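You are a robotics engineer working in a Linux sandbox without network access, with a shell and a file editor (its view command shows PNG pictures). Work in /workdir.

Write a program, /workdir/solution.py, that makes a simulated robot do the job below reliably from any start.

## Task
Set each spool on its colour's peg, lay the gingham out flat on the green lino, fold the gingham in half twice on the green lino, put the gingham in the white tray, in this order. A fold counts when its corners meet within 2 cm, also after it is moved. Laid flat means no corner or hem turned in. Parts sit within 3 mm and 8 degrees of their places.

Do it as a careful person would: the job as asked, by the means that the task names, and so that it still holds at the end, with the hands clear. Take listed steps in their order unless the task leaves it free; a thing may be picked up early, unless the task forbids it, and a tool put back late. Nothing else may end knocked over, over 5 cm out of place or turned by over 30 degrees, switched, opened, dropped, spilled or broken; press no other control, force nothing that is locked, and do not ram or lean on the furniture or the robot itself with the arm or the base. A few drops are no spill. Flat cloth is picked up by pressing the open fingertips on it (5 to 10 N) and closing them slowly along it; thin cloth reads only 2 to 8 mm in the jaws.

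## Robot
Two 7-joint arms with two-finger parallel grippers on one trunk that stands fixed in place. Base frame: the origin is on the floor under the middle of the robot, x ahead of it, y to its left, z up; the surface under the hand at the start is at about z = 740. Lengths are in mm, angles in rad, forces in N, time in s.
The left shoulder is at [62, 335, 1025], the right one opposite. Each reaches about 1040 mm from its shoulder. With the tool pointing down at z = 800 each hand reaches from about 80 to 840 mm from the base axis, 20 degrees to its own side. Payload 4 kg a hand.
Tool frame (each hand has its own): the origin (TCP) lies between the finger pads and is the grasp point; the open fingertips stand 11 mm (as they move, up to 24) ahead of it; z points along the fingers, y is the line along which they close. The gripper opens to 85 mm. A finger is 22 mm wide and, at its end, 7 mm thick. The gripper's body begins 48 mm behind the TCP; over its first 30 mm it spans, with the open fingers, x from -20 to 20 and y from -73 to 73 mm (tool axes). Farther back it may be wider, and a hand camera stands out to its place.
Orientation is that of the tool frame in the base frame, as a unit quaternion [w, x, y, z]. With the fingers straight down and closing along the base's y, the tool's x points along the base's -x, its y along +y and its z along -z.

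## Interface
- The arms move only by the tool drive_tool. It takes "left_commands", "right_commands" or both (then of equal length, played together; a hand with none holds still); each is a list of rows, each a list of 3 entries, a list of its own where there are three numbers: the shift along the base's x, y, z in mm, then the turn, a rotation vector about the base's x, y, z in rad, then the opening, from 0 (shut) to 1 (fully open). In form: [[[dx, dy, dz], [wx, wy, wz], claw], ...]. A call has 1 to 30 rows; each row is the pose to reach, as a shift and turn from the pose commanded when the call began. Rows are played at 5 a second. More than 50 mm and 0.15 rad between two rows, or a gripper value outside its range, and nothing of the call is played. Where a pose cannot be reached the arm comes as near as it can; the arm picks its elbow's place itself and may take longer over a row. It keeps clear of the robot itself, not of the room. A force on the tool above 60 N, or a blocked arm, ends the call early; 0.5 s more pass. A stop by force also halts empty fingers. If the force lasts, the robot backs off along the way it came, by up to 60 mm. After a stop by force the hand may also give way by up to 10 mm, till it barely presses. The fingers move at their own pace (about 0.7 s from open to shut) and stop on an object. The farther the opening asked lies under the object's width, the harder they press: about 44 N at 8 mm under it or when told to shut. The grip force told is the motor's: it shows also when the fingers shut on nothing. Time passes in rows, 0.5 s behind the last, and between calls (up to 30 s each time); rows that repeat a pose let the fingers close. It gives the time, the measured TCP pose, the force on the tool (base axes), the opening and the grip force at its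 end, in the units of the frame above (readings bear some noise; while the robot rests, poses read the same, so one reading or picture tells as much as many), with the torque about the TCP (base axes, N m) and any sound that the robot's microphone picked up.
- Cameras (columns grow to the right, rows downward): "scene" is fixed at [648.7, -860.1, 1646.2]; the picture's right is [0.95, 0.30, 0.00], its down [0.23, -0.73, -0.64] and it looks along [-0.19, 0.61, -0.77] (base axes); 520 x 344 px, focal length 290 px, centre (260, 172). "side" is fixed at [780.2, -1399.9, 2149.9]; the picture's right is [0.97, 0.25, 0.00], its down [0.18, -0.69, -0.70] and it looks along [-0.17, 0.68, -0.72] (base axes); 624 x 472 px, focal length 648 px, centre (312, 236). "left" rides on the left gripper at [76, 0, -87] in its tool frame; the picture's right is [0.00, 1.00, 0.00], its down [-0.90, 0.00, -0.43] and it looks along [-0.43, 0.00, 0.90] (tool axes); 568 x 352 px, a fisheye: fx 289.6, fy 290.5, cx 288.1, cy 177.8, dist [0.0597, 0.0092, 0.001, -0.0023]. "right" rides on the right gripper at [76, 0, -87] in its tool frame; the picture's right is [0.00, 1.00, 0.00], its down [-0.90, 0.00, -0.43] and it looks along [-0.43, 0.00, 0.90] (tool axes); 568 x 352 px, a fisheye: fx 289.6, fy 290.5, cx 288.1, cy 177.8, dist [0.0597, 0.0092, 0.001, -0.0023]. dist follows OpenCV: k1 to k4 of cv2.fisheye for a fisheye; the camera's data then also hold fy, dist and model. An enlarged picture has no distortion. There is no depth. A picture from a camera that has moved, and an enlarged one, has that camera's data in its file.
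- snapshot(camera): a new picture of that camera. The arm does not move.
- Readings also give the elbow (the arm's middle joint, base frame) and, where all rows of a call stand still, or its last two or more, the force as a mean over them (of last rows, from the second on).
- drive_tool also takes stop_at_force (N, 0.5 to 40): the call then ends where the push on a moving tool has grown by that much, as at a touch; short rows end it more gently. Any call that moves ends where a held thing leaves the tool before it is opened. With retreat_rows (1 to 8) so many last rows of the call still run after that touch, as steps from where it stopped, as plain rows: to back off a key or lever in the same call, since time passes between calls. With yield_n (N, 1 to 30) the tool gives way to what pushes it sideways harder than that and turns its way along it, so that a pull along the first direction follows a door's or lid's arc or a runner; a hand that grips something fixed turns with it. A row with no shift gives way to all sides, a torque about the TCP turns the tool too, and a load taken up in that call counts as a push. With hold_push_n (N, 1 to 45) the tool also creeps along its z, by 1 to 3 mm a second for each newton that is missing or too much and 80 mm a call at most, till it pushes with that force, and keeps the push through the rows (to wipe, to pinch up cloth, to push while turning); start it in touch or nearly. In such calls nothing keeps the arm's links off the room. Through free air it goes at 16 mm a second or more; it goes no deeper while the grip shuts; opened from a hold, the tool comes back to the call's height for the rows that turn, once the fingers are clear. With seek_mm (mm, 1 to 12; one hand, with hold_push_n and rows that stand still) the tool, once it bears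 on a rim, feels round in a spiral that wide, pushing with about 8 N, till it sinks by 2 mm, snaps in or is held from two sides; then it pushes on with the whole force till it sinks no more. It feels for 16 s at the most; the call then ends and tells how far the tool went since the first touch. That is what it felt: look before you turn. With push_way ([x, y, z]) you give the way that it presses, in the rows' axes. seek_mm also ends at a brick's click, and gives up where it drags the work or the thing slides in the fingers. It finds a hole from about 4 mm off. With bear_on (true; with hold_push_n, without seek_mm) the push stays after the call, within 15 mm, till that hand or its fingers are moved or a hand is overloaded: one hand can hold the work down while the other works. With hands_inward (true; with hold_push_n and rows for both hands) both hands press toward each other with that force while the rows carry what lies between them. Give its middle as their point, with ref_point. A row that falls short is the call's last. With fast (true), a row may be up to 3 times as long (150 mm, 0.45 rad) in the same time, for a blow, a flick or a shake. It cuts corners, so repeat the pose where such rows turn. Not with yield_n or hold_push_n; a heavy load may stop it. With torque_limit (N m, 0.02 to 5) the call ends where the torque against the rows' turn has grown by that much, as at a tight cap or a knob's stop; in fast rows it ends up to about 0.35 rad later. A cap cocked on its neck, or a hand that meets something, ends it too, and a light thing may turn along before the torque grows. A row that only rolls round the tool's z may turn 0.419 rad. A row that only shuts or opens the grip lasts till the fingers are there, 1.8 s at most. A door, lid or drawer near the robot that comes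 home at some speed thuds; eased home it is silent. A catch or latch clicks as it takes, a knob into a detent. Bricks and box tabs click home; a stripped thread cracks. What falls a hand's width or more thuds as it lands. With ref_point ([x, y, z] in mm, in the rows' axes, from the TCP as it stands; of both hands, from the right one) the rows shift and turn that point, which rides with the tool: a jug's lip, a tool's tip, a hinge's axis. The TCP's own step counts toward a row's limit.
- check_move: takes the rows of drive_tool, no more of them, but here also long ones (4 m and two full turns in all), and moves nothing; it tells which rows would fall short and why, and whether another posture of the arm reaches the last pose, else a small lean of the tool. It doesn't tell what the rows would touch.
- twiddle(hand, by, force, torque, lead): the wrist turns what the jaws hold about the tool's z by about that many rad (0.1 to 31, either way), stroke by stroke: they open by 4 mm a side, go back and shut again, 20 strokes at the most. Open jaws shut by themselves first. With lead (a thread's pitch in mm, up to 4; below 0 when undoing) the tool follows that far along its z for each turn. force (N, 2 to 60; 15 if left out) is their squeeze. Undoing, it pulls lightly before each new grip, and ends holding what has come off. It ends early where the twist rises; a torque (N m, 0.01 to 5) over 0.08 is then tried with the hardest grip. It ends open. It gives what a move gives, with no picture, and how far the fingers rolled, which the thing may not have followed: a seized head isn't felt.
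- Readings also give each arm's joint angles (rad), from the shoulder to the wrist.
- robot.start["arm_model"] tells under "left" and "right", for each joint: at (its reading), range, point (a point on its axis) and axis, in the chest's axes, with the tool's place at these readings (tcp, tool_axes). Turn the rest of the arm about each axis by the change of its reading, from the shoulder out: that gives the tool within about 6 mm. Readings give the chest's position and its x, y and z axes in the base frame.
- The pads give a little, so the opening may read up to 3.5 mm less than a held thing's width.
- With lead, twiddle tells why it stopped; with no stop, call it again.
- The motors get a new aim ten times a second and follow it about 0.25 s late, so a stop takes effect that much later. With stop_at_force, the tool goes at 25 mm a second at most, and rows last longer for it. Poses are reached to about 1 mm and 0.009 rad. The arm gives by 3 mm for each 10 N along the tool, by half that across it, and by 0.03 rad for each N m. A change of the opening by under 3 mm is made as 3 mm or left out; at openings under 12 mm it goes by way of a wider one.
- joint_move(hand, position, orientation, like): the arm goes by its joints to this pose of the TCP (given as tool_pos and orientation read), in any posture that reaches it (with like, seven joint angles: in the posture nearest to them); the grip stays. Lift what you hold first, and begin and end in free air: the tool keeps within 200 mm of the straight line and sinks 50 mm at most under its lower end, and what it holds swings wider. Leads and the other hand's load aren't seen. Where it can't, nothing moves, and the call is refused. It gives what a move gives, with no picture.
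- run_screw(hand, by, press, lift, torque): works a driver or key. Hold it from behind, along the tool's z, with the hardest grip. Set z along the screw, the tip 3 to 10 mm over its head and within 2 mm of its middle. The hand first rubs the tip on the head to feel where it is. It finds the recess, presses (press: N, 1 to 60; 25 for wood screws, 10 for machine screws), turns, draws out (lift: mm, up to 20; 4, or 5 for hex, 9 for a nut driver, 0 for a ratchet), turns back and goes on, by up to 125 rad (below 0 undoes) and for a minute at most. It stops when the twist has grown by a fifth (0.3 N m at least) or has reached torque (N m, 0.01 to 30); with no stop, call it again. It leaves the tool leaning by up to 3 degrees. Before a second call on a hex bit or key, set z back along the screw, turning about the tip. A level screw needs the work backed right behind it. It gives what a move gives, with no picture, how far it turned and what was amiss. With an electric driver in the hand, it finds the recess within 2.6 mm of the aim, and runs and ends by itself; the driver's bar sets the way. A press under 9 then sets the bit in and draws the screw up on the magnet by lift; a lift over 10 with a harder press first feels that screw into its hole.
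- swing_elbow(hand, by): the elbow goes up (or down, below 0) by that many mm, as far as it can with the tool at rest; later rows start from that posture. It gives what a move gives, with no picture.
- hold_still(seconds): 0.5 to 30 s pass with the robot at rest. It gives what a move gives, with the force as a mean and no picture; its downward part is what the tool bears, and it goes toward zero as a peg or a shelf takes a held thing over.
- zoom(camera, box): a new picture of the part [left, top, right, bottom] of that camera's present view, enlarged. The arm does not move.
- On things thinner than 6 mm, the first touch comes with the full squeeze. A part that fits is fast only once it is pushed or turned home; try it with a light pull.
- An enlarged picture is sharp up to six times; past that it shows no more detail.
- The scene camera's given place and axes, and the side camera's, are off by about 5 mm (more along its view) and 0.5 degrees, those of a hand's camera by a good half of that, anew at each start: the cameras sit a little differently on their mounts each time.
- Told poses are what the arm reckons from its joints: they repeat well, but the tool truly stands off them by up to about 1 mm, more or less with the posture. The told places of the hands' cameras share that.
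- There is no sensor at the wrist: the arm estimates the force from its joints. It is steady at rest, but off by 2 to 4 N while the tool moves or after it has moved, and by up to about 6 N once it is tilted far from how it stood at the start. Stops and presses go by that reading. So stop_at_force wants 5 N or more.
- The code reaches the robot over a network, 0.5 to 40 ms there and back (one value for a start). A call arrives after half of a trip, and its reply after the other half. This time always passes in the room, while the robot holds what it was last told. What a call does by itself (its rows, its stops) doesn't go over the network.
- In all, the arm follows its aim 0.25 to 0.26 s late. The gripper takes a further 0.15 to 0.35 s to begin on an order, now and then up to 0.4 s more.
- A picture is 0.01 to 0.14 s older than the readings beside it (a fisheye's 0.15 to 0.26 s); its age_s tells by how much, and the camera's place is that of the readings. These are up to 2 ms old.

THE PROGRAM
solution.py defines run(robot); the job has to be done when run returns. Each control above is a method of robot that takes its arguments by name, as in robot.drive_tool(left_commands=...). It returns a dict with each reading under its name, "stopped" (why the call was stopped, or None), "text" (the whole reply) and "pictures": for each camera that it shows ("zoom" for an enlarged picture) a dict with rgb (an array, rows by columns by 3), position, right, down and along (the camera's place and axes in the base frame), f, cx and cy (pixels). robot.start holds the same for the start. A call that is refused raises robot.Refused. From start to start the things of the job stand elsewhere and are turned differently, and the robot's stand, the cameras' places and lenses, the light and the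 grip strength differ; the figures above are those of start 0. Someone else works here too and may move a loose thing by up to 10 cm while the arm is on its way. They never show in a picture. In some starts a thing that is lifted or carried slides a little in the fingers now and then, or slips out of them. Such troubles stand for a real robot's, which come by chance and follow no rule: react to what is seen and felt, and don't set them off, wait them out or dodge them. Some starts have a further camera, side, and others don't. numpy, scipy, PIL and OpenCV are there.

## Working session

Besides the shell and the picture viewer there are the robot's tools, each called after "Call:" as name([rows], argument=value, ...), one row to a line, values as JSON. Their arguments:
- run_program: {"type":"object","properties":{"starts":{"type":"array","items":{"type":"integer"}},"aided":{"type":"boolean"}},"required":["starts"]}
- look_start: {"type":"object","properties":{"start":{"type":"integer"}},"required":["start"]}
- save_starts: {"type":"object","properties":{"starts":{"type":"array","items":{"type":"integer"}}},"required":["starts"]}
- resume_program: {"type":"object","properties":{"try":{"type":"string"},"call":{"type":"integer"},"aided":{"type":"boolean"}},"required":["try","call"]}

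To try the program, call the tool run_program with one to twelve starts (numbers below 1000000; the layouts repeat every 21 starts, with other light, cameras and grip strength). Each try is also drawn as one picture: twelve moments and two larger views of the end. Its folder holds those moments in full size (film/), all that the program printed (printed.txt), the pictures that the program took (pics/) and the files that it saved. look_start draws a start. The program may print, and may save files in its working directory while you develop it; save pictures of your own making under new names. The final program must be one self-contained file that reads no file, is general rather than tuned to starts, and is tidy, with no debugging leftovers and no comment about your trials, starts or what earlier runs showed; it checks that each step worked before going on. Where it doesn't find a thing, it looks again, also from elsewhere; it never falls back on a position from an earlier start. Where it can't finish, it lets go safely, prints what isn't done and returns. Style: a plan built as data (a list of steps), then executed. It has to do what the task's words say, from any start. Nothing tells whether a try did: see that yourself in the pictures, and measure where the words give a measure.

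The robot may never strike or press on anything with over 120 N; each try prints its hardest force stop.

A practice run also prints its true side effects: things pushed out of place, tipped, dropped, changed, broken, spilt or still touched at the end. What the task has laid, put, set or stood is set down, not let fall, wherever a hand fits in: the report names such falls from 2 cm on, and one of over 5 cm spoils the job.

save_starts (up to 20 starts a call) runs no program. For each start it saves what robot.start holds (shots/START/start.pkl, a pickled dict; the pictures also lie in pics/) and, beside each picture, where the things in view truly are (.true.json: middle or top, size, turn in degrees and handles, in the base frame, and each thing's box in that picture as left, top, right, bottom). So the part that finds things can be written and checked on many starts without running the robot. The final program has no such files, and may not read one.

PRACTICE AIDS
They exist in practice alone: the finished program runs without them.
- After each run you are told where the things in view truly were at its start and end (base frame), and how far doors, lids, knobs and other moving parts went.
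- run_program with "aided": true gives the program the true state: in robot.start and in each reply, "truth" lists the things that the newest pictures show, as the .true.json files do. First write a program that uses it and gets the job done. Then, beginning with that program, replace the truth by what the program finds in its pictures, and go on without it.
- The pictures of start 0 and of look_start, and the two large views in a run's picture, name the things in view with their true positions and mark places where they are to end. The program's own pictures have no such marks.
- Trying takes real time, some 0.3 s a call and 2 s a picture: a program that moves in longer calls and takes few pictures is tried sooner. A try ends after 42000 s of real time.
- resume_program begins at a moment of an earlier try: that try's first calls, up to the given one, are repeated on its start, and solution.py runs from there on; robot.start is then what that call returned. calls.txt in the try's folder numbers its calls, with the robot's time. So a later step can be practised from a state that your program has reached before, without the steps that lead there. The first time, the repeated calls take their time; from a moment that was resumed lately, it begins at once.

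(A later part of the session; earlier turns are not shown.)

```bash
cd /workdir && cat dev/seecloth.py dev/plan.py dev/full.py dev/e43.py; wc -l dev/{motion,see,seecloth,bench,spools,tray,cloth,fold,plan}.py
```

```text
# ---------------------------------------------------------------- finding the cloth

SIDE, CHECK = 360.0, 21.7
FROM_SIDE, FROM_HEM = 45.0, 10.0


class Hem:
    """A place at the cloth's edge, the way the edge runs there and the way into the cloth."""

    def __init__(self, xy, along, inward):
        self.xy, self.along, self.inward = xy, along, inward


class Corner:
    """A tip of an outline, the edges a little way from it, and how much it looks like a flat true corner (0 to 1)."""

    def __init__(self, xy, hems, quality):
        self.xy, self.hems, self.quality = xy, hems, quality

    def hem_toward(self, xy):
        return max(self.hems, key=lambda hem: hem.along @ (xy - self.xy))


def evenly(outline):
    """The outline as smooth points a millimetre apart, counterclockwise."""
    closed = np.vstack([outline, outline[:1]])
    closed[:-1] = np.mean([np.roll(outline, k, 0) for k in range(-2, 3)], 0)
    closed[-1] = closed[0]
    run = np.concatenate([[0], np.cumsum(np.linalg.norm(np.diff(closed, axis=0), axis=1))])
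    points = np.column_stack([np.interp(np.arange(0, run[-1]), run, closed[:, i]) for i in (0, 1)])
    return points if cv2.contourArea(points.astype(np.float32), oriented=True) > 0 else points[::-1]


def fit_edge(points):
    """The middle of the points, the way they run and how far they stray from that line."""
    middle = points.mean(0)
    _, spread, axes = np.linalg.svd(points - middle, full_matrices=False)
    return middle, axes[0] * np.sign(axes[0] @ (points[-1] - points[0])), spread[1] / np.sqrt(len(points))


def crossing(a, e, b, f):
    """Where the line through a along e meets the line through b along f."""
    return a + e * np.linalg.lstsq(np.column_stack([e, -f]), b - a, rcond=None)[0][0]


def tint_at(view, places):
    tint = view.at(np.log(view.rgb[..., 0] / view.rgb[..., 2]), places)
    return tint - tint.mean()


def checks_along(view, xy, edges):
    """The share of the pattern at a corner that is made up of stripes along its two edges."""
    places = lattice(*[np.arange(3, 44)] * 2)
    tint = tint_at(view, xy + places @ np.array(edges))
    powers = [max(abs(np.mean(tint * np.exp(2j * np.pi * places[:, i] / (CHECK * k)))) ** 2 for k in (0.89, 0.945, 1))
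              for i in (0, 1)]
    return 4 * np.sqrt(powers[0] * powers[1]) / max(tint.var(), 1e-4)


def stripes(view, xy, way, inward, depth):
    """The stripes that run inward from this place, as a wave along that way: 1j if one begins there, -1j if one ends."""
    places = lattice(np.linspace(-CHECK, CHECK, 44, endpoint=False), np.arange(4, depth))
    return np.mean(tint_at(view, xy + places @ np.array([way, inward])) * np.exp(2j * np.pi * places[:, 0] / CHECK))


def find_corners(view, outline):
    """The outline's tips, those most like a true corner first."""
    points = evenly(outline)
    ahead, behind = (np.roll(points, k, 0) - points for k in (-22, 22))
    angle = np.arctan2(ahead[:, 0] * behind[:, 1] - ahead[:, 1] * behind[:, 0], np.sum(ahead * behind, 1)) % (2 * np.pi)
    sharpest = np.min([np.roll(angle, k) for k in range(-22, 23)], 0)
    corners = []
    for i in np.flatnonzero((angle <= sharpest) & (angle < 2.4)):
        def edges(first, last):
            return [fit_edge(points[(i + s * np.arange(first, last)) % len(points)]) for s in (1, -1)]

        (a, e, stray_e), (b, f, stray_f) = edges(7, 44)
        meet = crossing(a, e, b, f)
        blunt = np.linalg.norm(points - meet, axis=1).min()
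        xy = meet if blunt < 7 else points[i]
        shape = np.exp(-(e @ f / 0.45) ** 2 - (max(stray_e, stray_f) / 2.5) ** 2 - (max(blunt - 2.5, 0) / 5) ** 2)
        beside = lattice([-9], np.arange(-9, 30, 3))
        free = view.at(view.seen & (view.warmth < 0.11), xy + np.vstack([beside, beside[:, ::-1]]) @ np.array([e, f]))
        hems = [Hem(middle + way * (FROM_SIDE - (middle - xy) @ way), way, s * across(way))
                for s, (middle, way, _) in zip((1, -1), edges(20, 75))]
        corners.append(Corner(xy, hems, shape * free.mean() ** 2 * checks_along(view, xy, (e, f))))
    return sorted(corners, key=lambda corner: -corner.quality)


class Sheet:
    """The four-sided figure that fits an outline, and how far the outline falls short of it."""

    def __init__(self, outline):
        points = evenly(outline)
        corners = cv2.boxPoints(cv2.minAreaRect(points.astype(np.float32))).astype(float)
        corners = np.array(sorted(corners, key=lambda corner: heading(corner - points.mean(0))))
        for band in (40, 15, 8):
            lines = []
            for a, b in zip(corners, np.roll(corners, -1, 0)):
                along, inside = (points - a) @ (b - a) / norm(b - a) ** 2, (points - a) @ across(unit(b - a))
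                near = (abs(along - 0.5) < 0.42) & (abs(inside) < band)
                lines.append(fit_edge(points[near])[:2] if near.sum() > 30 else (a, unit(b - a)))
            corners = np.array([crossing(*lines[i - 1], *lines[i]) for i in range(4)])
        self.corners, self.middle, self.area = corners, corners.mean(0), area(outline)
        self.sides = np.linalg.norm(np.roll(corners, -1, 0) - corners, axis=1)
        rims = [np.linspace(corners[i - 1], corners[i], 80) for i in range(4)]
        self.flaw = -min(cv2.pointPolygonTest(points.astype(np.float32), tuple(p), True) for p in np.vstack(rims))

    def is_flat(self):
        skew = np.ptp(np.linalg.norm(self.corners[:2] - self.corners[2:], axis=1))
        return self.sides.min() > SIDE - 12 and self.flaw < 8 and skew < 15 and 0.995 < self.area / SIDE ** 2 < 1.1

    def corner(self, way):
        return self.corners[np.argmax(self.corners @ way)]

    def edge_middles(self, way):
        """The middles of the four edges, counterclockwise from the one that lies that way."""
        middles = (self.corners + np.roll(self.corners, -1, 0)) / 2
        return np.roll(middles, -np.argmax(middles @ way), 0)

    def extent(self, way):
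        """The lengths of the two sides that run most nearly that way."""
        first = np.argmax((np.roll(self.corners, -1, 0) - self.corners) @ way / self.sides)
        return self.sides[[first, first - 2]]


# ---------------------------------------------------------------- the plan

Step = collections.namedtuple("Step", "name act let_go steps_back")
MOST_SETBACKS = 12


def make_plan(bench):
    spools, tray = Spools(bench), Tray(bench)
    cloth = Cloth(bench, spools, tray)
    folder = Folder(cloth, tray)
    return [
        Step("look the table over", bench.get_ready, bench.go_home, 0),
        Step("set each spool on its peg", spools.set_all, spools.recover, 0),
        Step("make room on the lino", cloth.make_room, cloth.let_go, 0),
        Step("lay the gingham out flat", cloth.lay_flat, cloth.let_go, 0),
        Step("fold the gingham in half", folder.fold_once, cloth.let_go, 1),
        Step("make sure of the first fold", folder.check_strip, cloth.let_go, 2),
        Step("fold it in half again", folder.fold_twice, cloth.let_go, 1),
        Step("make sure of the second fold", folder.check_square, cloth.let_go, 4),
        Step("put the gingham in the tray", folder.put_away, cloth.let_go, 1),
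        Step("make sure that it lies folded in the tray", folder.check_tray, cloth.let_go, 6),
        Step("make sure that the spools are still on their pegs", spools.set_all, spools.recover, 0),
        Step("take the hands clear", bench.go_home, bench.go_home, 0),
    ]


def run(robot):
    plan, done, setbacks = make_plan(Bench(robot)), 0, 0
    plan = dev_plan(robot, plan)  # dev
    while done < len(plan):
        step = plan[done]
        try:
            print(stamp(), "==", step.name)  # dev
            step.act()
            done += 1
        except Exception as trouble:
            print(_tb.format_exc()[-500:]) if not isinstance(trouble, Trouble) else 0  # dev
            print(f"could not {step.name}: {trouble}")
            with contextlib.suppress(Trouble, robot.Refused):
                step.let_go()
            done, setbacks = done - step.steps_back, setbacks + 1
            if setbacks > MOST_SETBACKS:
                print("not done:", "; ".join(left.name for left in plan[done:]))
                return
    print("the job is done")

SKIP=(); LIM=1000
def dev_plan(robot,plan):
    B=CUR['B']=plan[0].act.__self__; B.robot=B.arms.robot=Spy(robot); LIMIT[0]=LIM
    if 1 in SKIP: plan[1]=plan[1]._replace(act=plan[1].act.__self__.find_stand)
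    return [s for i,s in enumerate(plan) if i==1 or i not in SKIP]+[Step('again',again,B.go_home,9)]
def miss():
    if 'gingham' not in TRUTH: return ''
    T=TC(); D=np.linalg.norm(T[:,None]-T[None],axis=-1); return np.round(np.sort(D[np.triu_indices(4,1)])).astype(int).tolist()
def top(view,outlines=()):
    im=np.ascontiguousarray(view.rgb[:,:,::-1].clip(0,255).astype(np.uint8))
    for o in outlines: cv2.polylines(im,[np.round((o-view.origin)/view.grain).astype(np.int32)],True,(255,0,0),1)
    cv2.imwrite(f"t{TRUTH.get('call',0):03d}.jpg",im[::-1])
def peek(B,hands=HANDS,box=(204,130,372,298)):
    cv2.imwrite(f"p{TRUTH.get('call',0):03d}.jpg",np.hstack([cv2.resize(B.robot.zoom(camera=h,box=list(box))['pictures']['zoom']['rgb'][:,:,::-1],(330,330),interpolation=cv2.INTER_AREA) for h in hands]))
def glance(B,xy,half=170):
    if not GL: return
    for cam in GL:
        s=CAMS[cam]; d=at(xy,TABLE+30)-s['position']; u=np.array([d@s['right'],d@s['down']])/(d@s['along'])*s['f']+[s['cx'],s['cy']]; r=half*s['f']/(d@s['along'])
        cv2.imwrite(f"p{TRUTH.get('call',0):03d}.jpg",cv2.resize(B.robot.zoom(camera=cam,box=[int(v) for v in (*(u-r),*(u+r))])['pictures']['zoom']['rgb'][:,:,::-1],(330,330),interpolation=cv2.INTER_AREA))
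GL=()
CAMS={'side':dict(position=np.array([780.2,-1399.9,2149.9]),right=np.array([.97,.25,0]),down=np.array([.18,-.69,-.70]),along=np.array([-.17,.68,-.72]),f=648,cx=312,cy=236)}
DY={}
def uv(way):
    if 'gingham' not in TRUTH: return ''
    T=TC()[:,:2]; T=T-T.mean(0); return 'u',np.round(T@-way).astype(int).tolist(),'v',np.round(T@across(-way)*-1).astype(int).tolist()
STOPDROP=[0]
def stop_if_dropped():
    if STOPDROP[0] and 'gingham' in TRUTH and (STOPDROP[0]>1 or np.ptp(TC()[:,2])>28): raise SystemExit
def eye(B,hand,box=WIDE):
    im=B.robot.zoom(camera=hand,box=list(box))['pictures']['zoom']['rgb'][:,:,::-1]
    cv2.imwrite(f"p{TRUTH.get('call',0):03d}.jpg",cv2.resize(im,(330,330),interpolation=cv2.INTER_AREA))
SCENES={'8':([510.,-47],(-269.,173.),308.,[478.,-430],-73.5)}
def setup(robot):
    s=os.getcwd().split('start')[-1]; B=begin(robot,3000); l,r,p=KNOWN[s]; B.offsets={'left':np.array(l),'right':np.array(r)}
    B.arms.rest(); T=Tray(B); C=Cloth(B,None,T); F=Folder(C,T); q=SCENES[s]
    C.place,C.strip,C.near_end,C.far_end=np.array(q[0]),q[1],q[2],780.; T.middle,T.way=np.array(q[3]),toward(np.radians(q[4]))
    B.table=Map([],TABLE,(540,-85),np.array([400,640]),2.0); L=q[1][1]-258; C.wood=(B.table.xy[...,0]<q[2])|(B.table.xy[...,1]<L-470); B.lino=~C.wood
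    return B,C,F,B.arms
STEPWISE=0
def closeup(F):
    K=F.cloth.sheet.corner(across(F.facing)-F.facing); p=F.bench.look('right',(3*K+F.near)/4,230); top(Map([p],TABLE+8,(3*K+F.near)/4,80,.5)); state('CLOSE')
AGAIN=0
def again():
    if AGAIN: print(stamp(),'JOB DONE',miss()); raise Trouble('again')
SKIP=(); LIM=1150; AGAIN=1
  189 dev/motion.py
  367 dev/see.py
  126 dev/seecloth.py
  185 dev/bench.py
  325 dev/spools.py
   71 dev/tray.py
  364 dev/cloth.py
  278 dev/fold.py
   47 dev/plan.py
 1952 total
```

```bash
cd /workdir && cat dev/fold.py dev/bench.py
```

```text
# ---------------------------------------------------------------- folding

FOLD_X, FOLD_DRAG, FOLD_WIDTH, FOLD_STROKE = 365.0, 330.0, 44.0, 20.0
FOLD_TILT = 0.17
EDGE_DEPTH, TOW_LEAN, EAR = 26.0, 1.18, 34.0
CORNER_FALL, HEM_SLACK, FOLD_LEAD = np.array([30.0, 29.0]), 10.0, 13.0
SIDEWAYS_POSTURE = [-1.2, 1.3, -1.2, 1.9, 0.25, 0.9, 1.7]
TRAILER, STEER = 135.0, 0.62


def fingertips(pose):
    return pose.p + tip_ahead(0) * pose.axes[:, 2]


def by_fingertips(point, yaw, lean=(0.0, 0.0), hand=None):
    """The pose with the shut fingertips at this point; for a given hand, leaning as that one needs to reach it."""
    pose = Pose(point, yaw, lean, 0)
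    pose = pose.shifted(point - fingertips(pose))
    pose = reachable(hand, pose) if hand else pose
    return pose.shifted(point - fingertips(pose))


def tow_path(hitch, facing, goal, way):
    """The places and headings of a towed cloth's front that bring it to the goal, heading about that way."""
    path = []
    while (goal - hitch) @ way > 1 and len(path) < 60:
        axle = hitch - TRAILER * toward(facing)
        aim = goal + ((axle - goal) @ way + 110) * way
        steer = np.clip(3 * wrap(heading(aim - axle) - facing), -STEER, STEER)
        step = min(15.0, (goal - hitch) @ way + 1)
        hitch, facing = hitch + step * toward(facing + steer), facing + step * np.sin(steer) / TRAILER
        path.append((hitch, facing, (goal - hitch) @ way))
    return path


class Folder:
    """Folds the cloth twice and tows it into the tray."""

    def __init__(self, cloth, tray):
        self.cloth, self.tray, self.bench, self.arms = cloth, tray, cloth.bench, cloth.arms
        self.half = self.near = self.facing = None

    def check_fold(self, outline, size):
        """Layers that do not lie on each other make the outline larger than it should be."""
        self.cloth.sheet = sheet = Sheet(outline)
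        excess = np.array([sheet.extent(way) for way in (across(self.facing), self.facing)]) - size[:, None]
        self.near = sheet.middle
        state(f"FOLD u {excess[0]} v {excess[1]} flaw {sheet.flaw:.1f} miss {miss()}")  # dev
        if abs(excess).max() > 16 or sheet.flaw > 18:
            raise Trouble("the corners do not meet")

    def check_strip(self):
        self.check_fold(self.cloth.inspect(self.near)[0], self.half * [1, 2])

    def check_square(self):
        """Checks the twice folded cloth, and that it lies either in the tray or well clear of it."""
        self.tray.find()
        self.check_fold(self.find_square(), self.half)
        closeup(self)  # dev
        sheet = self.cloth.sheet
        if not self.tray.holds(sheet.corners) and self.tray.beyond(sheet.edge_middles(self.facing)).min() < 95:
            raise Trouble("the gingham lies on or against the tray's rim")

    def check_tray(self):
        self.check_square()
        if not self.tray.holds(self.cloth.sheet.corners):
            raise Trouble("the gingham is not inside the tray")

    def take_middle(self):
        """Pinches both ends of the stripe's edge that runs across the middle of the cloth."""
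        cloth, bench = self.cloth, self.bench
        ends = dict(zip(HANDS, cloth.sheet.edge_middles(toward(np.pi / 2))[::2]))
        span = ends["left"] - ends["right"]
        way, inward = across(unit(span)), {hand: -side_of(hand) * unit(span) for hand in HANDS}
        wave = 1j * np.sign(stripes(cloth.view, ends["right"], way, unit(span), norm(span) - 4).imag)

        def pose(hand):
            return over_table(ends[hand] + FROM_HEM * inward[hand], heading(span) + np.pi * (hand == "right"), FOLD_WIDTH)

        bench.travel_both({hand: pose(hand).shifted(52 * UP).but(width=FULL_OPENING) for hand in HANDS})
        for hand in HANDS:
            view = Map([bench.picture(hand, FINGERTIPS)], TABLE + 2, ends[hand], 60, 0.5)
            seen = stripes(view, ends[hand], way, inward[hand], 4 + CHECK)
            print("  middle off", round(np.angle(seen / wave) / (2 * np.pi) * CHECK, 1), round(abs(seen), 3))  # dev
            ends[hand] = ends[hand] + np.angle(seen / wave) / (2 * np.pi) * CHECK * way
        cloth.pinch({hand: pose(hand) for hand in HANDS})

    def fold_once(self):
        """Lifts the cloth by the middles of its side hems till both halves hang, and lays it down toward the robot."""
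        cloth, arms = self.cloth, self.arms
        self.half = np.array([cloth.sheet.extent(way).mean() / 2 for way in np.eye(2)])
        drop = self.half[0]
        self.take_middle()
        left, right = (fingertips(arms.pose(hand))[:2] for hand in HANDS)
        gap, end = norm(left - right) + 1, np.array([FOLD_X, cloth.place[1]])

        def stage(xy, height, line=np.pi / 2):
            return {hand: by_fingertips(at(xy + side_of(hand) * gap / 2 * toward(line), TABLE + height),
                                        line + np.pi * (hand == "right"), hand=hand) for hand in HANDS}

        cloth.move_abreast([stage((left + right) / 2, height, heading(left - right)) for height in (98, drop + 13)] +
                           [stage(end + [FOLD_DRAG, 0], drop + 13)], step=30)
        arms.rest(1.0)
        state("hang")  # dev
        cloth.check_hold(HANDS)
        way_down = ((FOLD_DRAG, drop - 12), (0.65 * FOLD_DRAG, drop - 45), (60, 26), (35, 11), (FOLD_STROKE - 5, 8))
        cloth.move_abreast([stage(end + [back, 0], height) for back, height in way_down], step=25)
        arms.grip({hand: 34 for hand in HANDS})
        cloth.press(HANDS, 3)
        cloth.bear({hand: [arms.pose(hand).shifted([-FOLD_STROKE, 0, 0])] for hand in HANDS}, 3)
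        arms.move({hand: [arms.pose(hand).shifted([-8, 0, rise]) for rise in (20, 60)] for hand in HANDS}, step=15)
        self.near, self.facing = end + [drop / 2, 0], toward(-np.pi / 2)

    def take_fold(self, end, along, way, depth):
        """Pins the cloth that deep behind the end of a fold which faces that way, and sweeps the fold against the pinning finger."""
        hand, cloth, arms = "left", self.cloth, self.arms

        def pose(shut):
            width = (1 - shut) * (depth + 12)
            height = 4.5 - width / 2 * np.sin(FOLD_TILT) + tip_ahead(width) - tip_ahead(0)
            middle = end + 13 * along + (6 - depth / 2 - 0.42 * shut * (depth + 12)) * way
            return by_fingertips(at(middle, TABLE + height), heading(along), -FOLD_TILT * way, hand).but(width=width)

        self.bench.park("right")
        self.bench.travel_both({hand: pose(0).shifted(12 * UP)})
        cloth.press([hand], PINCH_PUSH)
        sunk = (arms.pose(hand).p - pose(0).p) * UP
        cloth.bear({hand: [pose(shut).shifted(sunk) for shut in np.linspace(0, 1, 8)[1:]]}, PINCH_PUSH)
        cloth.bear({hand: [arms.pose(hand).but(width=0)]}, PINCH_PUSH)
        cloth.rise([hand], 20)
        state(f"fold taken 20 {miss()}")  # dev
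        cloth.check_hold([hand])

    def take_edge(self, raised, grip, aside, least):
        """Raises an edge through those poses of the left hand and shuts the right one on its faces, coming in that much aside."""
        bench, arms = self.bench, self.arms
        raised = [arms.pose("left").shifted(-12 * UP)] + raised
        bench.go("left", *raised[1:], step=20)
        state(f"K seen {miss()}")  # dev
        wait, close, inside = (grip.shifted(aside + deep * grip.axes[:, 2] + rise * UP) for deep, rise in ((-90, 25), (-28, 3), (EDGE_DEPTH, 0)))
        bench.swing_to("right", wait.shifted(at(-40 * grip.lean, 75)), SIDEWAYS_POSTURE)
        print("  joints", arms.last["right_joint angles"])  # dev
        self.cloth.check_hold(["left"])
        bench.go("right", wait, close, step=25)
        bench.go("right", inside, step=15)
        eye(bench, "right")  # dev
        arms.go("right", *[inside.blend(inside.shifted(-aside).but(width=14), t) for t in (0.25, 0.5, 0.75, 1)])
        arms.grip({"right": 0})
        state("pinched K"); eye(bench, "right")  # dev
        if arms.opening("right") < least:
            bench.go("right", inside, close, wait, step=15)
            bench.go("left", *raised[::-1], step=20)
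            arms.grip({"left": PINCH_WIDTH})
            raise Trouble("not all the layers are in the fingers")

    def take_end(self):
        """Raises the right end's hems by the fold till they run straight up from their corners, and takes them near those."""
        end, other_end, corner = (self.cloth.sheet.corner(way) for way in ((-1, -1), (-1, 1), (1, -1)))
        along, hem = unit(other_end - end), unit(corner - end)
        self.take_fold(end, along, across(along), 20)
        corner, reach = at(end + self.half[0] * hem, TABLE + 4), self.half[0] - 13
        ways = [unit(at(inward * along - np.cos(slope) * hem, np.sin(slope))) for slope, inward in ((0.35, 0.14), (0.65, 0.23), (0.97, 0.35))]
        grip = by_fingertips(corner + EAR * ways[-1] - at(4 * (along + hem), 0), np.pi + heading(along), 0.98 * along)
        self.take_edge([by_fingertips(corner + reach * way, np.pi / 2, (0.25, -0.25), "left") for way in ways],
                       grip.but(width=FULL_OPENING), at(-14 * hem, 0), 1.9)
        return reach - EAR - 3

    def lower_corner(self, start):
        """Where the corners that stay on the lino are seen, and the way of their hem from there."""
        view = Map([self.bench.picture("right", WIDE)], TABLE + 4, start + [0, 230], 100)
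        patch = view.seen & (view.warmth > 0.11) & (self.bench.table.at(self.cloth.wood, view.xy) < 0.5)
        outlines = view.outlines(view.grown(view.grown(patch & (view.xy[..., 1] > start[1] + 165), -1.5), 1.5))
        top(view, outlines[:1])  # dev
        corner = max(find_corners(view, outlines[0]) if outlines else [], key=lambda corner: corner.xy.sum(), default=None)
        inward = corner and corner.hem_toward(corner.xy - [100, 0]).along
        state(f"K+ seen {corner.xy} q {corner.quality:.2f} from start {corner.xy - start} inward {np.degrees(wrap(heading(inward) - np.pi)):.1f}")  # dev
        if not corner or norm(corner.xy - start - [10, 235]) > 60 or inward[0] > -0.9:
            raise Trouble("the lower corners are out of place")
        return corner.xy, inward

    def turn_over(self, gap):
        """Carries the held end over the other one and lays its corners on those that it sees there."""
        cloth, arms = self.cloth, self.arms

        def stage(xy, height, turned, tilt, inward=toward(np.pi), landed=0.0):
            turn = wrap(heading(inward) - np.pi)
            span = (gap - landed * HEM_SLACK) * inward - landed * FOLD_LEAD * across(inward)
            return {"left": by_fingertips(at(xy + span, TABLE + height), np.pi / 2 + turned * np.pi + turn,
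                                          (0.45 - 0.1 * turned, 0), "left"),
                    "right": by_fingertips(at(xy, TABLE + height), 2 * np.pi + turn, (-0.38 * np.sin(turned * np.pi), tilt), "right")}

        now = {hand: arms.pose(hand) for hand in HANDS}
        start = np.array([FOLD_X + 15 + gap, min(fingertips(now["left"])[1], -88)])
        level, spans, stages = stage(start, 170, 0.1, 0.5), [norm(fingertips(now["right"]) - fingertips(now["left"])), gap], []
        for t in (0.25, 0.5, 0.75, 1):
            left, right = (now[hand].blend(level[hand], t) for hand in HANDS)
            span = fingertips(right) - fingertips(left)
            stages.append({"left": left, "right": right.shifted(np.interp(t, [0, 1], spans) * unit(span) - span)})
        cloth.move_abreast(stages + [stage(start - [0, 30], 145, 0.1, 0.5)], step=25)
        state("hem level")  # dev
        cloth.check_hold(HANDS)
        way_over = ((20, 135, 0.35, 0.2), (90, 135, 0.55, 0.0), (145, 95, 0.9, -0.2))
        cloth.move_abreast([stage(start + [0, ahead], *rest) for ahead, *rest in way_over], step=20)
        cloth.check_hold(HANDS)
        corner, inward = self.lower_corner(start)
        self.facing = back = across(inward)
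        end = corner + CORNER_FALL @ [inward, back] + HEM_SLACK * inward
        cloth.move_abreast([stage(end + short * back, height, 1, -0.2, inward, landed)
                            for short, height, landed in ((30, 48, 0.7), (8, 22, 1), (0, 13, 1))], step=15)
        state(f"laid {miss()} {fingertips(arms.pose('right'))}")  # dev
        self.brush_down("left", inward)
        arms.go("right", arms.pose("right").shifted(at(-HEM_SLACK * inward, 0)))
        self.brush_down("right", -back)
        self.near = corner + self.half @ [inward, back] / 2

    def brush_down(self, hand, way):
        """Opens the hand and tips over, that way, the edge that stood between its fingers."""
        self.arms.grip({hand: 24})
        self.arms.go(hand, *[self.arms.pose(hand).shifted(at(out * way, rise)) for out, rise in ((30, -1), (36, 20), (36, 60))], step=12)

    def fold_twice(self):
        """Takes the right end of the folded cloth by its two corners and lays it on the left end."""
        self.turn_over(self.take_end())
        self.bench.go_home()

    def find_square(self):
        """The outline of the folded cloth, on the lino or in the tray."""
        tray = self.tray
        view = Map([self.bench.look("right", self.near, 400, box=WIDE)], TABLE + 6, self.near, 230)
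        in_tray, at_tray = (view.box(tray.middle, tray.way, half, half) for half in (TRAY_INSIDE, TRAY_HALF + 22))
        white = np.percentile(view.saturation[in_tray & view.seen], 25) if (in_tray & view.seen).any() else 0
        cloth = view.gingham((self.bench.table.at(self.cloth.wood, view.xy) > 0.5) & ~in_tray)
        cloth &= ~at_tray | (view.saturation > white + 0.11)
        outlines = view.outlines(view.grown(view.grown(view.grown(view.grown(cloth, -2), 10), -20), 12))
        top(view, outlines[:1])  # dev
        if not outlines or area(outlines[0]) < 100 ** 2:
            raise Trouble("the folded gingham is not where it was")
        return view.outlines(view.filled(hull(view.xy[cloth & view.grown(view.filled(outlines[0]), 5)])))[0]

    def take_front(self):
        """Raises the near end of the second fold with the left hand, so that the right one can take its middle."""
        arms = self.arms
        near, far = (self.cloth.sheet.corner(self.facing + side * across(self.facing)) for side in (-1, 1))
        along = unit(far - near)
        back = across(along)
        self.take_fold(near, along, -back, 28)
        raised = [by_fingertips(at(near + out * along + 25 * back, TABLE + height), heading(along), -0.1 * back, "left")
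                  for out, height in ((20, 32), (34, 63))]
        grip = by_fingertips(at((near + far) / 2 + 4 * back, TABLE + 48), np.pi + heading(along), TOW_LEAN * back)
        self.take_edge(raised, grip.but(width=62), 8 * UP, 2.6)
        self.bench.go("left", raised[0], step=20)
        arms.grip({"left": 24})
        self.bench.go("left", *[arms.pose("left").shifted(at(-30 * along, rise)) for rise in (25, 100)], step=20)
        state(f"hem held {miss()}")  # dev
        self.bench.park("left")

    def tow(self):
        """Draws the held cloth over the rim into the tray."""
        hand, arms, tray = "right", self.arms, self.tray
        held, lead = arms.pose(hand), self.half[1] / 2 - EDGE_DEPTH - 3
        path = tow_path(fingertips(held)[:2], heading(-held.lean), tray.middle + lead * tray.way, tray.way)
        arms.go(hand, *[by_fingertips(at(p, TABLE + min(np.interp(left, (0, 25, 70), (14, 34, 58)), 42 + 5 * i)), facing + 1.5 * np.pi,
                                      -np.interp(left, (0, 70, 250), (0.3, 1, TOW_LEAN)) * toward(facing))
                        for i, (p, facing, left) in enumerate(path)])
        state(f"hem landed {miss()}")  # dev
        self.facing = -unit(arms.pose(hand).lean)
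        self.near = fingertips(arms.pose(hand))[:2] - lead * self.facing
        if norm(self.near - tray.middle) > 25:
            raise Trouble("the gingham stayed behind")
        self.brush_down(hand, self.facing)

    def put_away(self):
        if not self.tray.holds(self.cloth.sheet.corners):
            self.take_front()
            self.tow()
            self.bench.go_home()


# ---------------------------------------------------------------- the hands at the table

LOOK_LEAN = 0.245
CLEAR_Z = TABLE + 125
HOME_POSTURE = [-0.3, 0.25, -0.25, 1.55, 0.05, 1.38, 0.0]


class Trouble(Exception):
    """A move or a grip did not go as it should."""


def hand_shape(pose):
    """Balls (x, y, z, radius) that fill the hand."""
    half, tip = pose.width / 2, tip_ahead(pose.width)
    finger = [(x, half + 4.5, tip - back, 4.5) for x in (-7, 0, 7) for back in (4.5, 12)]
    finger += [(x, half + 8, tip - back, 8) for x in (-4, 4) for back in (22, 34)]
    finger += [(0, half + 16, -28, 16), (0, 25 + half / 2, -55, 22)]
    body = [(0, 0, -70, 25), (0, 0, -105, 45), (0, 0, -150, 48), (0, 0, -200, 48), (0, 0, -260, 50),
            (76, 0, -98, 28), (50, 0, -125, 28), (-45, 0, -135, 26)]
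    balls = np.concatenate([finger, np.array(finger) * [1, -1, 1, 1], body])
    return np.column_stack([pose.p + balls[:, :3] @ pose.axes.T, balls[:, 3]])


def clearance(view, levels, pose):
    """The hand's least distance from the things in levels, which maps a height to the distance from those that high."""
    balls, least = hand_shape(pose), 1e3
    for height, distance in levels.items():
        over = np.maximum(balls[:, 2] - height, 0)
        low = over < balls[:, 3]
        if low.any():
            least = min(least, (view.at(distance, balls[low, :2]) - np.sqrt(balls[low, 3] ** 2 - over[low] ** 2)).min())
    return least


def eye_pose(hand, xy, height, yaw=None, slant=np.zeros(2)):
    """The pose in which the hand's camera looks down on this place from that height over the table."""
    yaw = mid_yaw(hand, xy) if yaw is None else easy_yaw(hand, xy, yaw)
    pose = Pose((0, 0, 0), yaw, slant - LOOK_LEAN * toward(yaw))
    pose = pose.but(p=at(xy - height * slant, TABLE + height) - pose.axes @ CAMERA_AT)
    wrist = pose.p - HAND_LENGTH * pose.axes[:, 2] - SHOULDER[hand]
    return pose.shifted(unit(wrist) * (np.clip(norm(wrist), 285, 690) - norm(wrist)))


def parked(hand):
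    place = np.array([400.0, side_of(hand) * 480, TABLE + 330])
    return Pose(place, mid_yaw(hand, place))


class Bench:
    """The robot's hands and cameras, and what they have seen of the table."""

    def __init__(self, robot):
        self.robot, self.arms = robot, Arms(robot)
        self.offsets, self.gains = {hand: np.zeros(3) for hand in HANDS}, {}
        self.overview, self.table = [], None

    def move(self, paths, **options):
        if not self.arms.move(paths, **options):
            raise Trouble(self.arms.last["stopped"] or "a pose is out of reach")

    def go(self, hand, *poses, **options):
        self.move({hand: poses}, **options)

    def travel(self, hand, goal, height=CLEAR_Z):
        """Goes to the goal by a way that stays over what is on the table."""
        now = self.arms.pose(hand)
        rise, fall = (pose.but(p=at(pose.p, max(pose.p[2], height))) for pose in (now, goal))
        steps = [rise] if now.p[2] < height - 5 else []
        steps += [within_reach(hand, rise.blend(fall, t)) for t in (0.25, 0.5, 0.75)] + [fall]
        if goal.p[2] < height:
            steps += [fall.blend(goal, t) for t in (0.4, 0.7, 0.88, 1)]
        self.go(hand, *steps)

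    def travel_both(self, goals):
        """Takes the hands to their goals together, over what is on the table."""
        paths = {}
        for hand, goal in goals.items():
            rise, fall = (pose.but(p=at(pose.p, max(pose.p[2], CLEAR_Z))) for pose in (self.arms.pose(hand), goal))
            paths[hand] = [within_reach(hand, rise.blend(fall, t)) for t in (0, 0.25, 0.5, 0.75)]
            paths[hand] += [fall, fall.blend(goal, 0.5), fall.blend(goal, 0.85), goal]
        self.move(paths)

    def picture(self, hand, box=ABOVE_FINGERS):
        self.arms.rest()
        shot = self.robot.zoom(camera=hand, box=list(box))["pictures"]["zoom"]
        if hand not in self.gains:
            self.gains[hand] = white_balance(shot["rgb"])
        return Picture(shot, self.offsets[hand], self.gains[hand], self.arms.asked[hand] == 0)

    def look(self, hand, xy, height, yaw=None, box=ABOVE_FINGERS, slant=np.zeros(2)):
        self.travel(hand, eye_pose(hand, xy, height, yaw, slant))
        return self.picture(hand, box)

    def park(self, hand):
        """Takes the hand out of the other one's way."""
        if norm(self.arms.pose(hand).p - parked(hand).p) > 20:
            self.travel(hand, parked(hand))

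    def lift_clear(self, hand):
        """Raises the hand well over everything on the table, its fingers pointing down."""
        now = self.arms.pose(hand)
        if now.p[2] < TABLE + 240:
            first = now.but(p=now.p + 45 * UP, lean=now.lean * min(1, 0.8 / max(norm(now.lean), 0.1)))
            middle = mid_yaw(hand, now.p)
            high = Pose(at(now.p, TABLE + 260), np.clip(now.yaw, middle - 2, middle + 2), width=now.width)
            self.arms.go(hand, first, reachable(hand, within_reach(hand, high)))

    def swing_to(self, hand, pose, posture=HOME_POSTURE):
        """Goes by the joints to this pose high over the table, in about that posture."""
        self.lift_clear(hand)
        x, y, z, w = Rotation.from_matrix(pose.axes).as_quat()
        for _ in range(2):
            with contextlib.suppress(self.robot.Refused):
                self.arms.last = self.robot.joint_move(hand=hand, position=pose.p.tolist(), orientation=[w, x, y, z], like=posture)
                return
            print(stamp(), "REFUSED", hand, pose.p)  # dev
            self.arms.go(hand, pose)

    def go_home(self):
        for hand in HANDS:
            self.lift_clear(hand)
        for hand in sorted(HANDS, key=lambda h: self.arms.pose(h).p[0]):
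            self.swing_to(hand, parked(hand))

    def untwist(self):
        """Goes home if an arm has worked itself into a twisted posture."""
        for hand in HANDS:
            _, shoulder, upper_arm, _, forearm, wrist, _ = self.arms.last[hand + "_joint angles"]
            if max(abs(upper_arm), abs(forearm)) > 1.2 or wrist < 0 or shoulder < -0.45:
                print(stamp(), "untwist", hand, self.arms.last[hand + "_joint angles"])  # dev
                return self.go_home()

    def look_with_both(self, places, height):
        """A wide picture from each hand, the cameras on the inner side."""
        self.travel_both({hand: eye_pose(hand, xy, height, np.pi / 2 + np.pi * (hand == "right"))
                          for hand, xy in zip(HANDS, places)})
        return [self.picture(hand, WIDE) for hand in HANDS]

    def survey(self):
        """Looks the whole table over and finds the lino."""
        self.map_table(self.look_with_both(((530, 330), (530, -230)), 500) +
                       self.look_with_both(((530, 50), (530, -510)), 500))

    def get_ready(self):
        self.go_home()
        self.survey()
        self.calibrate()

    def calibrate(self):
        """Measures where the hands' cameras sit, against bare lino."""
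        for hand in HANDS:
            self.park(other(hand))
            reach = np.linalg.norm(self.table.xy - SHOULDER[hand][:2], axis=-1)
            aim = self.free_place(self.table, (480, 0), (reach < 570) & (self.table.xy[..., 0] > 380)) + [60, 0]
            self.travel(hand, Pose(at(aim, TABLE + 130), easy_yaw(hand, aim, np.pi, 2 * np.pi)))
            self.offsets[hand] = camera_offset(self.picture(hand, FINGERTIPS))
        for hand, picture in zip(itertools.cycle(HANDS), self.overview):
            picture.eye = picture.eye + self.offsets[hand] @ picture.axes
        self.map_table(self.overview)
        self.park("right")

    def map_table(self, pictures):
        self.overview, self.table = pictures, Map(pictures, TABLE, (540, -85), np.array([400, 640]), 2.0)
        view = self.table
        patches = [patch for patch in view.outlines(view.grown(view.grown(view.lino, -8), 8)) if area(patch) > 60 ** 2]
        if not patches or area(patches[0]) < 300 ** 2:
            raise Trouble("the green lino is not in sight")
        self.lino = view.filled(cv2.boxPoints(cv2.minAreaRect(np.vstack(patches).astype(np.float32))))

    def on_lino(self, xy, margin=0.0):
        return self.table.at(self.table.grown(self.lino, margin), xy) > 0.5

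    def free_place(self, view, near, allowed, ignored=False):
        """A place on the lino with plenty of room round it, drawn toward near."""
        bare = view.grown(view.grown(view.lino | ignored, 3), -3) & self.on_lino(view.xy)
        merit = np.minimum(view.distance(~bare), 130) - 0.15 * np.linalg.norm(view.xy - near, axis=-1)
        return view.xy[np.unravel_index(np.where(allowed, merit, -1e4).argmax(), merit.shape)]


def within_reach(hand, pose):
    """The pose, raised if that takes the wrist far enough from the shoulder."""
    wrist = pose.p - HAND_LENGTH * pose.axes[:, 2] - SHOULDER[hand]
    return pose.shifted(UP * max(np.sqrt(max(275 ** 2 - wrist[:2] @ wrist[:2], 0)) - wrist[2], 0) * (norm(wrist) < 275))
```

```bash
cd /workdir; cat dev/mk.sh; cat dev/h.py; cat dev/clog.py dev/log.py dev/x.py dev/tail.py
```

```text
#!/bin/bash
cd /workdir; f=""; for n in "$@"; do f="$f dev/$n.py"; done
cat $f dev/tail.py > solution.py && python3 -m py_compile solution.py && date
import sys,json,glob,cv2,os,re,numpy as np
FIT=[]; src=''.join(open(f'/workdir/dev/{n}.py').read() for n in 'motion see seecloth bench spools tray cloth fold'.split()); exec(src)
np.set_printoptions(precision=2,suppress=True,linewidth=170)
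def load(f):
    d=json.load(open(f[:-3]+'json')); d['rgb']=cv2.imread(f)[:,:,::-1]; return Picture(d,(0,0,0),gains(f,d))
def gains(f,d): return white_balance(d['rgb'])
def zooms(run):
    C=[int(l.split()[0]) for l in open(f'/workdir/runs/{run}/calls.txt') if l.rstrip().endswith('zoom')]
    F=sorted(glob.glob(f'/workdir/runs/{run}/pics/*zoom.png'),key=lambda f:int(os.path.basename(f)[:-9]))
    return dict(zip(C[-len(F):],F))
def aim(p): return p.onto(p.eye+100*(p.axes[2]+p.axes[1]*(284-p.centre[1])/p.f),TABLE)
def maps(run,kind='v'):
    Z=zooms(run)
    for f in sorted(glob.glob(f'/workdir/runs/{run}/{kind}[0-9]*.jpg')):
        n=int(os.path.basename(f)[1:-4]); size=cv2.imread(f).shape[0]
        if n not in Z or size>700: continue
        P=[load(Z[k]) for k in ((n-2,n) if size==660 else (n,)) if k in Z]
        yield n,P,np.mean([aim(p) for p in P],0),size/2
def grid(T,cols,out='/workdir/view/m.png'):
    T=T+[T[0]*0]*(-len(T)%cols); cv2.imwrite(out,np.vstack([np.hstack(T[i:i+cols]) for i in range(0,len(T),cols)]))
def pic(view,size,tag='',outlines=()):
    im=np.ascontiguousarray(view.rgb[:,:,::-1].clip(0,255).astype(np.uint8))
    for o in outlines: cv2.polylines(im,[np.round((o-view.origin)/view.grain).astype(np.int32)],True,(255,0,0),2)
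    return cv2.putText(cv2.resize(im[::-1],(size,size),interpolation=cv2.INTER_AREA),tag,(2,14),0,0.5,(0,0,255),2)

def gtruth():
    g=TRUTH.get('gingham')
    return (np.round(g['own_corners']).astype(int).tolist(),g['lies_open']) if g else None
SHOWN=[0]; CUR={}
def show(view,outline,corners,tag=''):
    im=np.ascontiguousarray(view.rgb[:,:,::-1].clip(0,255).astype(np.uint8)); px=lambda p:tuple(np.round((np.array(p[:2])-view.origin)/view.grain).astype(int).tolist())
    cv2.polylines(im,[np.round((outline-view.origin)/view.grain).astype(np.int32)],True,(255,0,0),1)
    g=gtruth()
    for t in g[0] if g else []: cv2.circle(im,px(t),6,(255,0,255),2)
    im=np.ascontiguousarray(im[::-1])
    for c in corners:
        if c.quality>0.04:
            x,y=px(c.xy-24*unit(c.hems[0].along+c.hems[1].along)); cv2.putText(im,'%d'%(100*c.quality),(x-12,len(im)-y+6),0,0.75,(0,255,255),2)
    SHOWN[0]+=1; big=len(im)>280
    cv2.imwrite(f"{'v' if big else 'c'}{TRUTH.get('call',0):03d}.jpg",im)
    print(stamp(),'see' if big else ' close',[(np.round(c.xy).astype(int).tolist(),round(float(c.quality),2))+((round(min(norm(c.xy-t[:2]) for t in g[0])),) if g else ()) for c in corners[:4 if big else 1] if c.quality>0.04],g[1] if g and big else '')
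def state(tag):
    r=CUR['B'].arms.last; i=lambda v:np.round(v).astype(int).tolist()
    print(stamp(),tag,*[f"{h[0]}{i(r[h+'_tool_pos'])} w{r[h+'_gripper_width']}" for h in HANDS if CUR['B'].arms.asked[h]<30],*(gtruth() or ()))
FINE=[0]
def ENOUGH(): return FINE[0]>=0
def begin(robot,limit):
    LIMIT[0]=limit; B=CUR['B']=Bench(Spy(robot)); return B

import time, pickle
np.set_printoptions(precision=1,suppress=True,linewidth=170)
TRUTH={}; LIMIT=[1e9]
class Spy:
    def __init__(self,robot): self.r=robot; self.start=robot.start; self.Refused=robot.Refused; self.n=0; self.keep(robot.start)
    def keep(self,r):
        for t in r.get('truth') or []: TRUTH[t['name']]=t
        if 'clock' in r: TRUTH['clock']=r['clock']
        for h in HANDS:
            if h+'_elbow' in r and r[h+'_elbow'][2]<960: print(stamp(),'ELBOW',h,r[h+'_elbow'])
        return r
    def __getattr__(self,k):
        f=getattr(self.r,k)
        def g(**kw):
            if TRUTH.get('clock',0)>LIMIT[0]: raise SystemExit
            self.n+=1; TRUTH['call']=self.n; return self.keep(f(**kw))
        return g
def stamp(): return f"[{TRUTH.get('call',0)} t{TRUTH.get('clock',0):.0f}]"
def note(S,spool,grasp,room):
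    T=[(norm(np.array(t['centre'][:2])-spool.xy),n,t) for n,t in TRUTH.items() if 'spool' in n]
    tr=''
    if T: _,n,t=min(T); tr=f"{n[:5]} T{t['tilt']} z{t['centre'][2]} err{spool.xy-t['centre'][:2]}"
    print(stamp(),'spool',spool.xy,None if spool.axis is None else round(np.degrees(heading(spool.axis))),tr,grasp.use,'yaw',round(grasp.pose.yaw,2),'lean',grasp.lean,'w',grasp.width,'room',round(room,1))
_move=Arms.move
def _m(self,paths,**kw):
    ok=_move(self,paths,**kw)
    if not ok and not ('stop_at_force' in kw and self.last['stopped'] and 'as much as' in self.last['stopped']):
        print(stamp(),'  NOT OK',{h:(np.round(p[-1].p),round(p[-1].yaw,2),np.round(p[-1].lean,2),np.round(self.pose(h).p),round(self.pose(h).yaw,2),self.last[h+'_joint angles']) for h,p in paths.items()},str(self.last['stopped'])[:160],[l[:200] for l in self.last['text'].split('\n') if not l.startswith(('left_','right_','chest','clock')) and 'joints allow' not in l][:2])
    return ok
Arms.move=_m
FIT=[]
def note_fit(name,found,wrong):
    T=[t for n,t in TRUTH.items() if 'spool' in n and name in n]
    tr=f"true {T[0]['centre']} T{T[0]['tilt']}" if T else ''
    print(stamp(),'  fit',name,'OK' if found else 'no',[round(100*float(v)) for v in FIT[:4]],'tilt',round(np.degrees(np.arccos(abs(np.sin(FIT[8]))))),'err',np.array(FIT[4:7])-(T[0]['centre'] if T else 0),tr,wrong or '')
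import os
def TC(): return np.array(TRUTH['gingham']['own_corners'],float)
KNOWN={'8':([-.2,1.4,-3.8],[.8,3.2,.1],[510.,-47]),'18':([1.5,-2.5,0],[-.8,1.4,1.7],[510.,-93])}
RUN=int(os.getcwd().split('/')[-1][:3])
def start(robot):
    B=begin(robot,2000); l,r,p=KNOWN[os.getcwd().split('start')[-1].split('_')[0]]; B.offsets={'left':np.array(l),'right':np.array(r)}
    C=Cloth(B); C.place=np.array(p); C.far_end=780; return B,C,B.arms
PICS=[]
def peek(B,hands=HANDS,box=(204,130,372,298)):
    for h in hands:
        PICS.append(cv2.resize(B.robot.zoom(camera=h,box=list(box))['pictures']['zoom']['rgb'][:,:,::-1],(330,330),interpolation=cv2.INTER_AREA))
def wide(B,xy,half=230,cam='side'):
    s=B.robot.start['pictures'].get(cam) or SIDECAM
    d=np.array(xy,float)-s['position']; u=np.array([d@s['right'],d@s['down']])/(d@s['along'])*s['f']+[s['cx'],s['cy']]; r=half*s['f']/(d@s['along'])
    PICS.append(cv2.resize(B.robot.zoom(camera=cam,box=[int(v) for v in (*(u-r),*(u+r))])['pictures']['zoom']['rgb'][:,:,::-1],(330,330),interpolation=cv2.INTER_AREA))
def top(view): PICS.append(cv2.resize(np.ascontiguousarray(view.rgb[::-1,:,::-1].clip(0,255).astype(np.uint8)),(330,330),interpolation=cv2.INTER_AREA))
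def dump(cols=5):
    P=PICS+[np.zeros_like(PICS[0])]*(-len(PICS)%cols)
    cv2.imwrite('peek.jpg',np.vstack([np.hstack(P[i:i+cols]) for i in range(0,len(P),cols)]))
def miss():
    T=TC(); D=np.linalg.norm(T[:,None]-T[None],axis=-1); return np.round(np.sort(D[np.triu_indices(4,1)])).astype(int).tolist()

import builtins as _b, traceback as _tb
_log=open('log.txt','w')
def print(*a,**k):
    k.pop('flush',None); _b.print(*a,file=_log,flush=True,**k)
_run=run
def run(robot):
    try: _run(robot)
    except SystemExit: print('ABORT')
    except Exception: print(_tb.format_exc()); _b.print('EXC')
```

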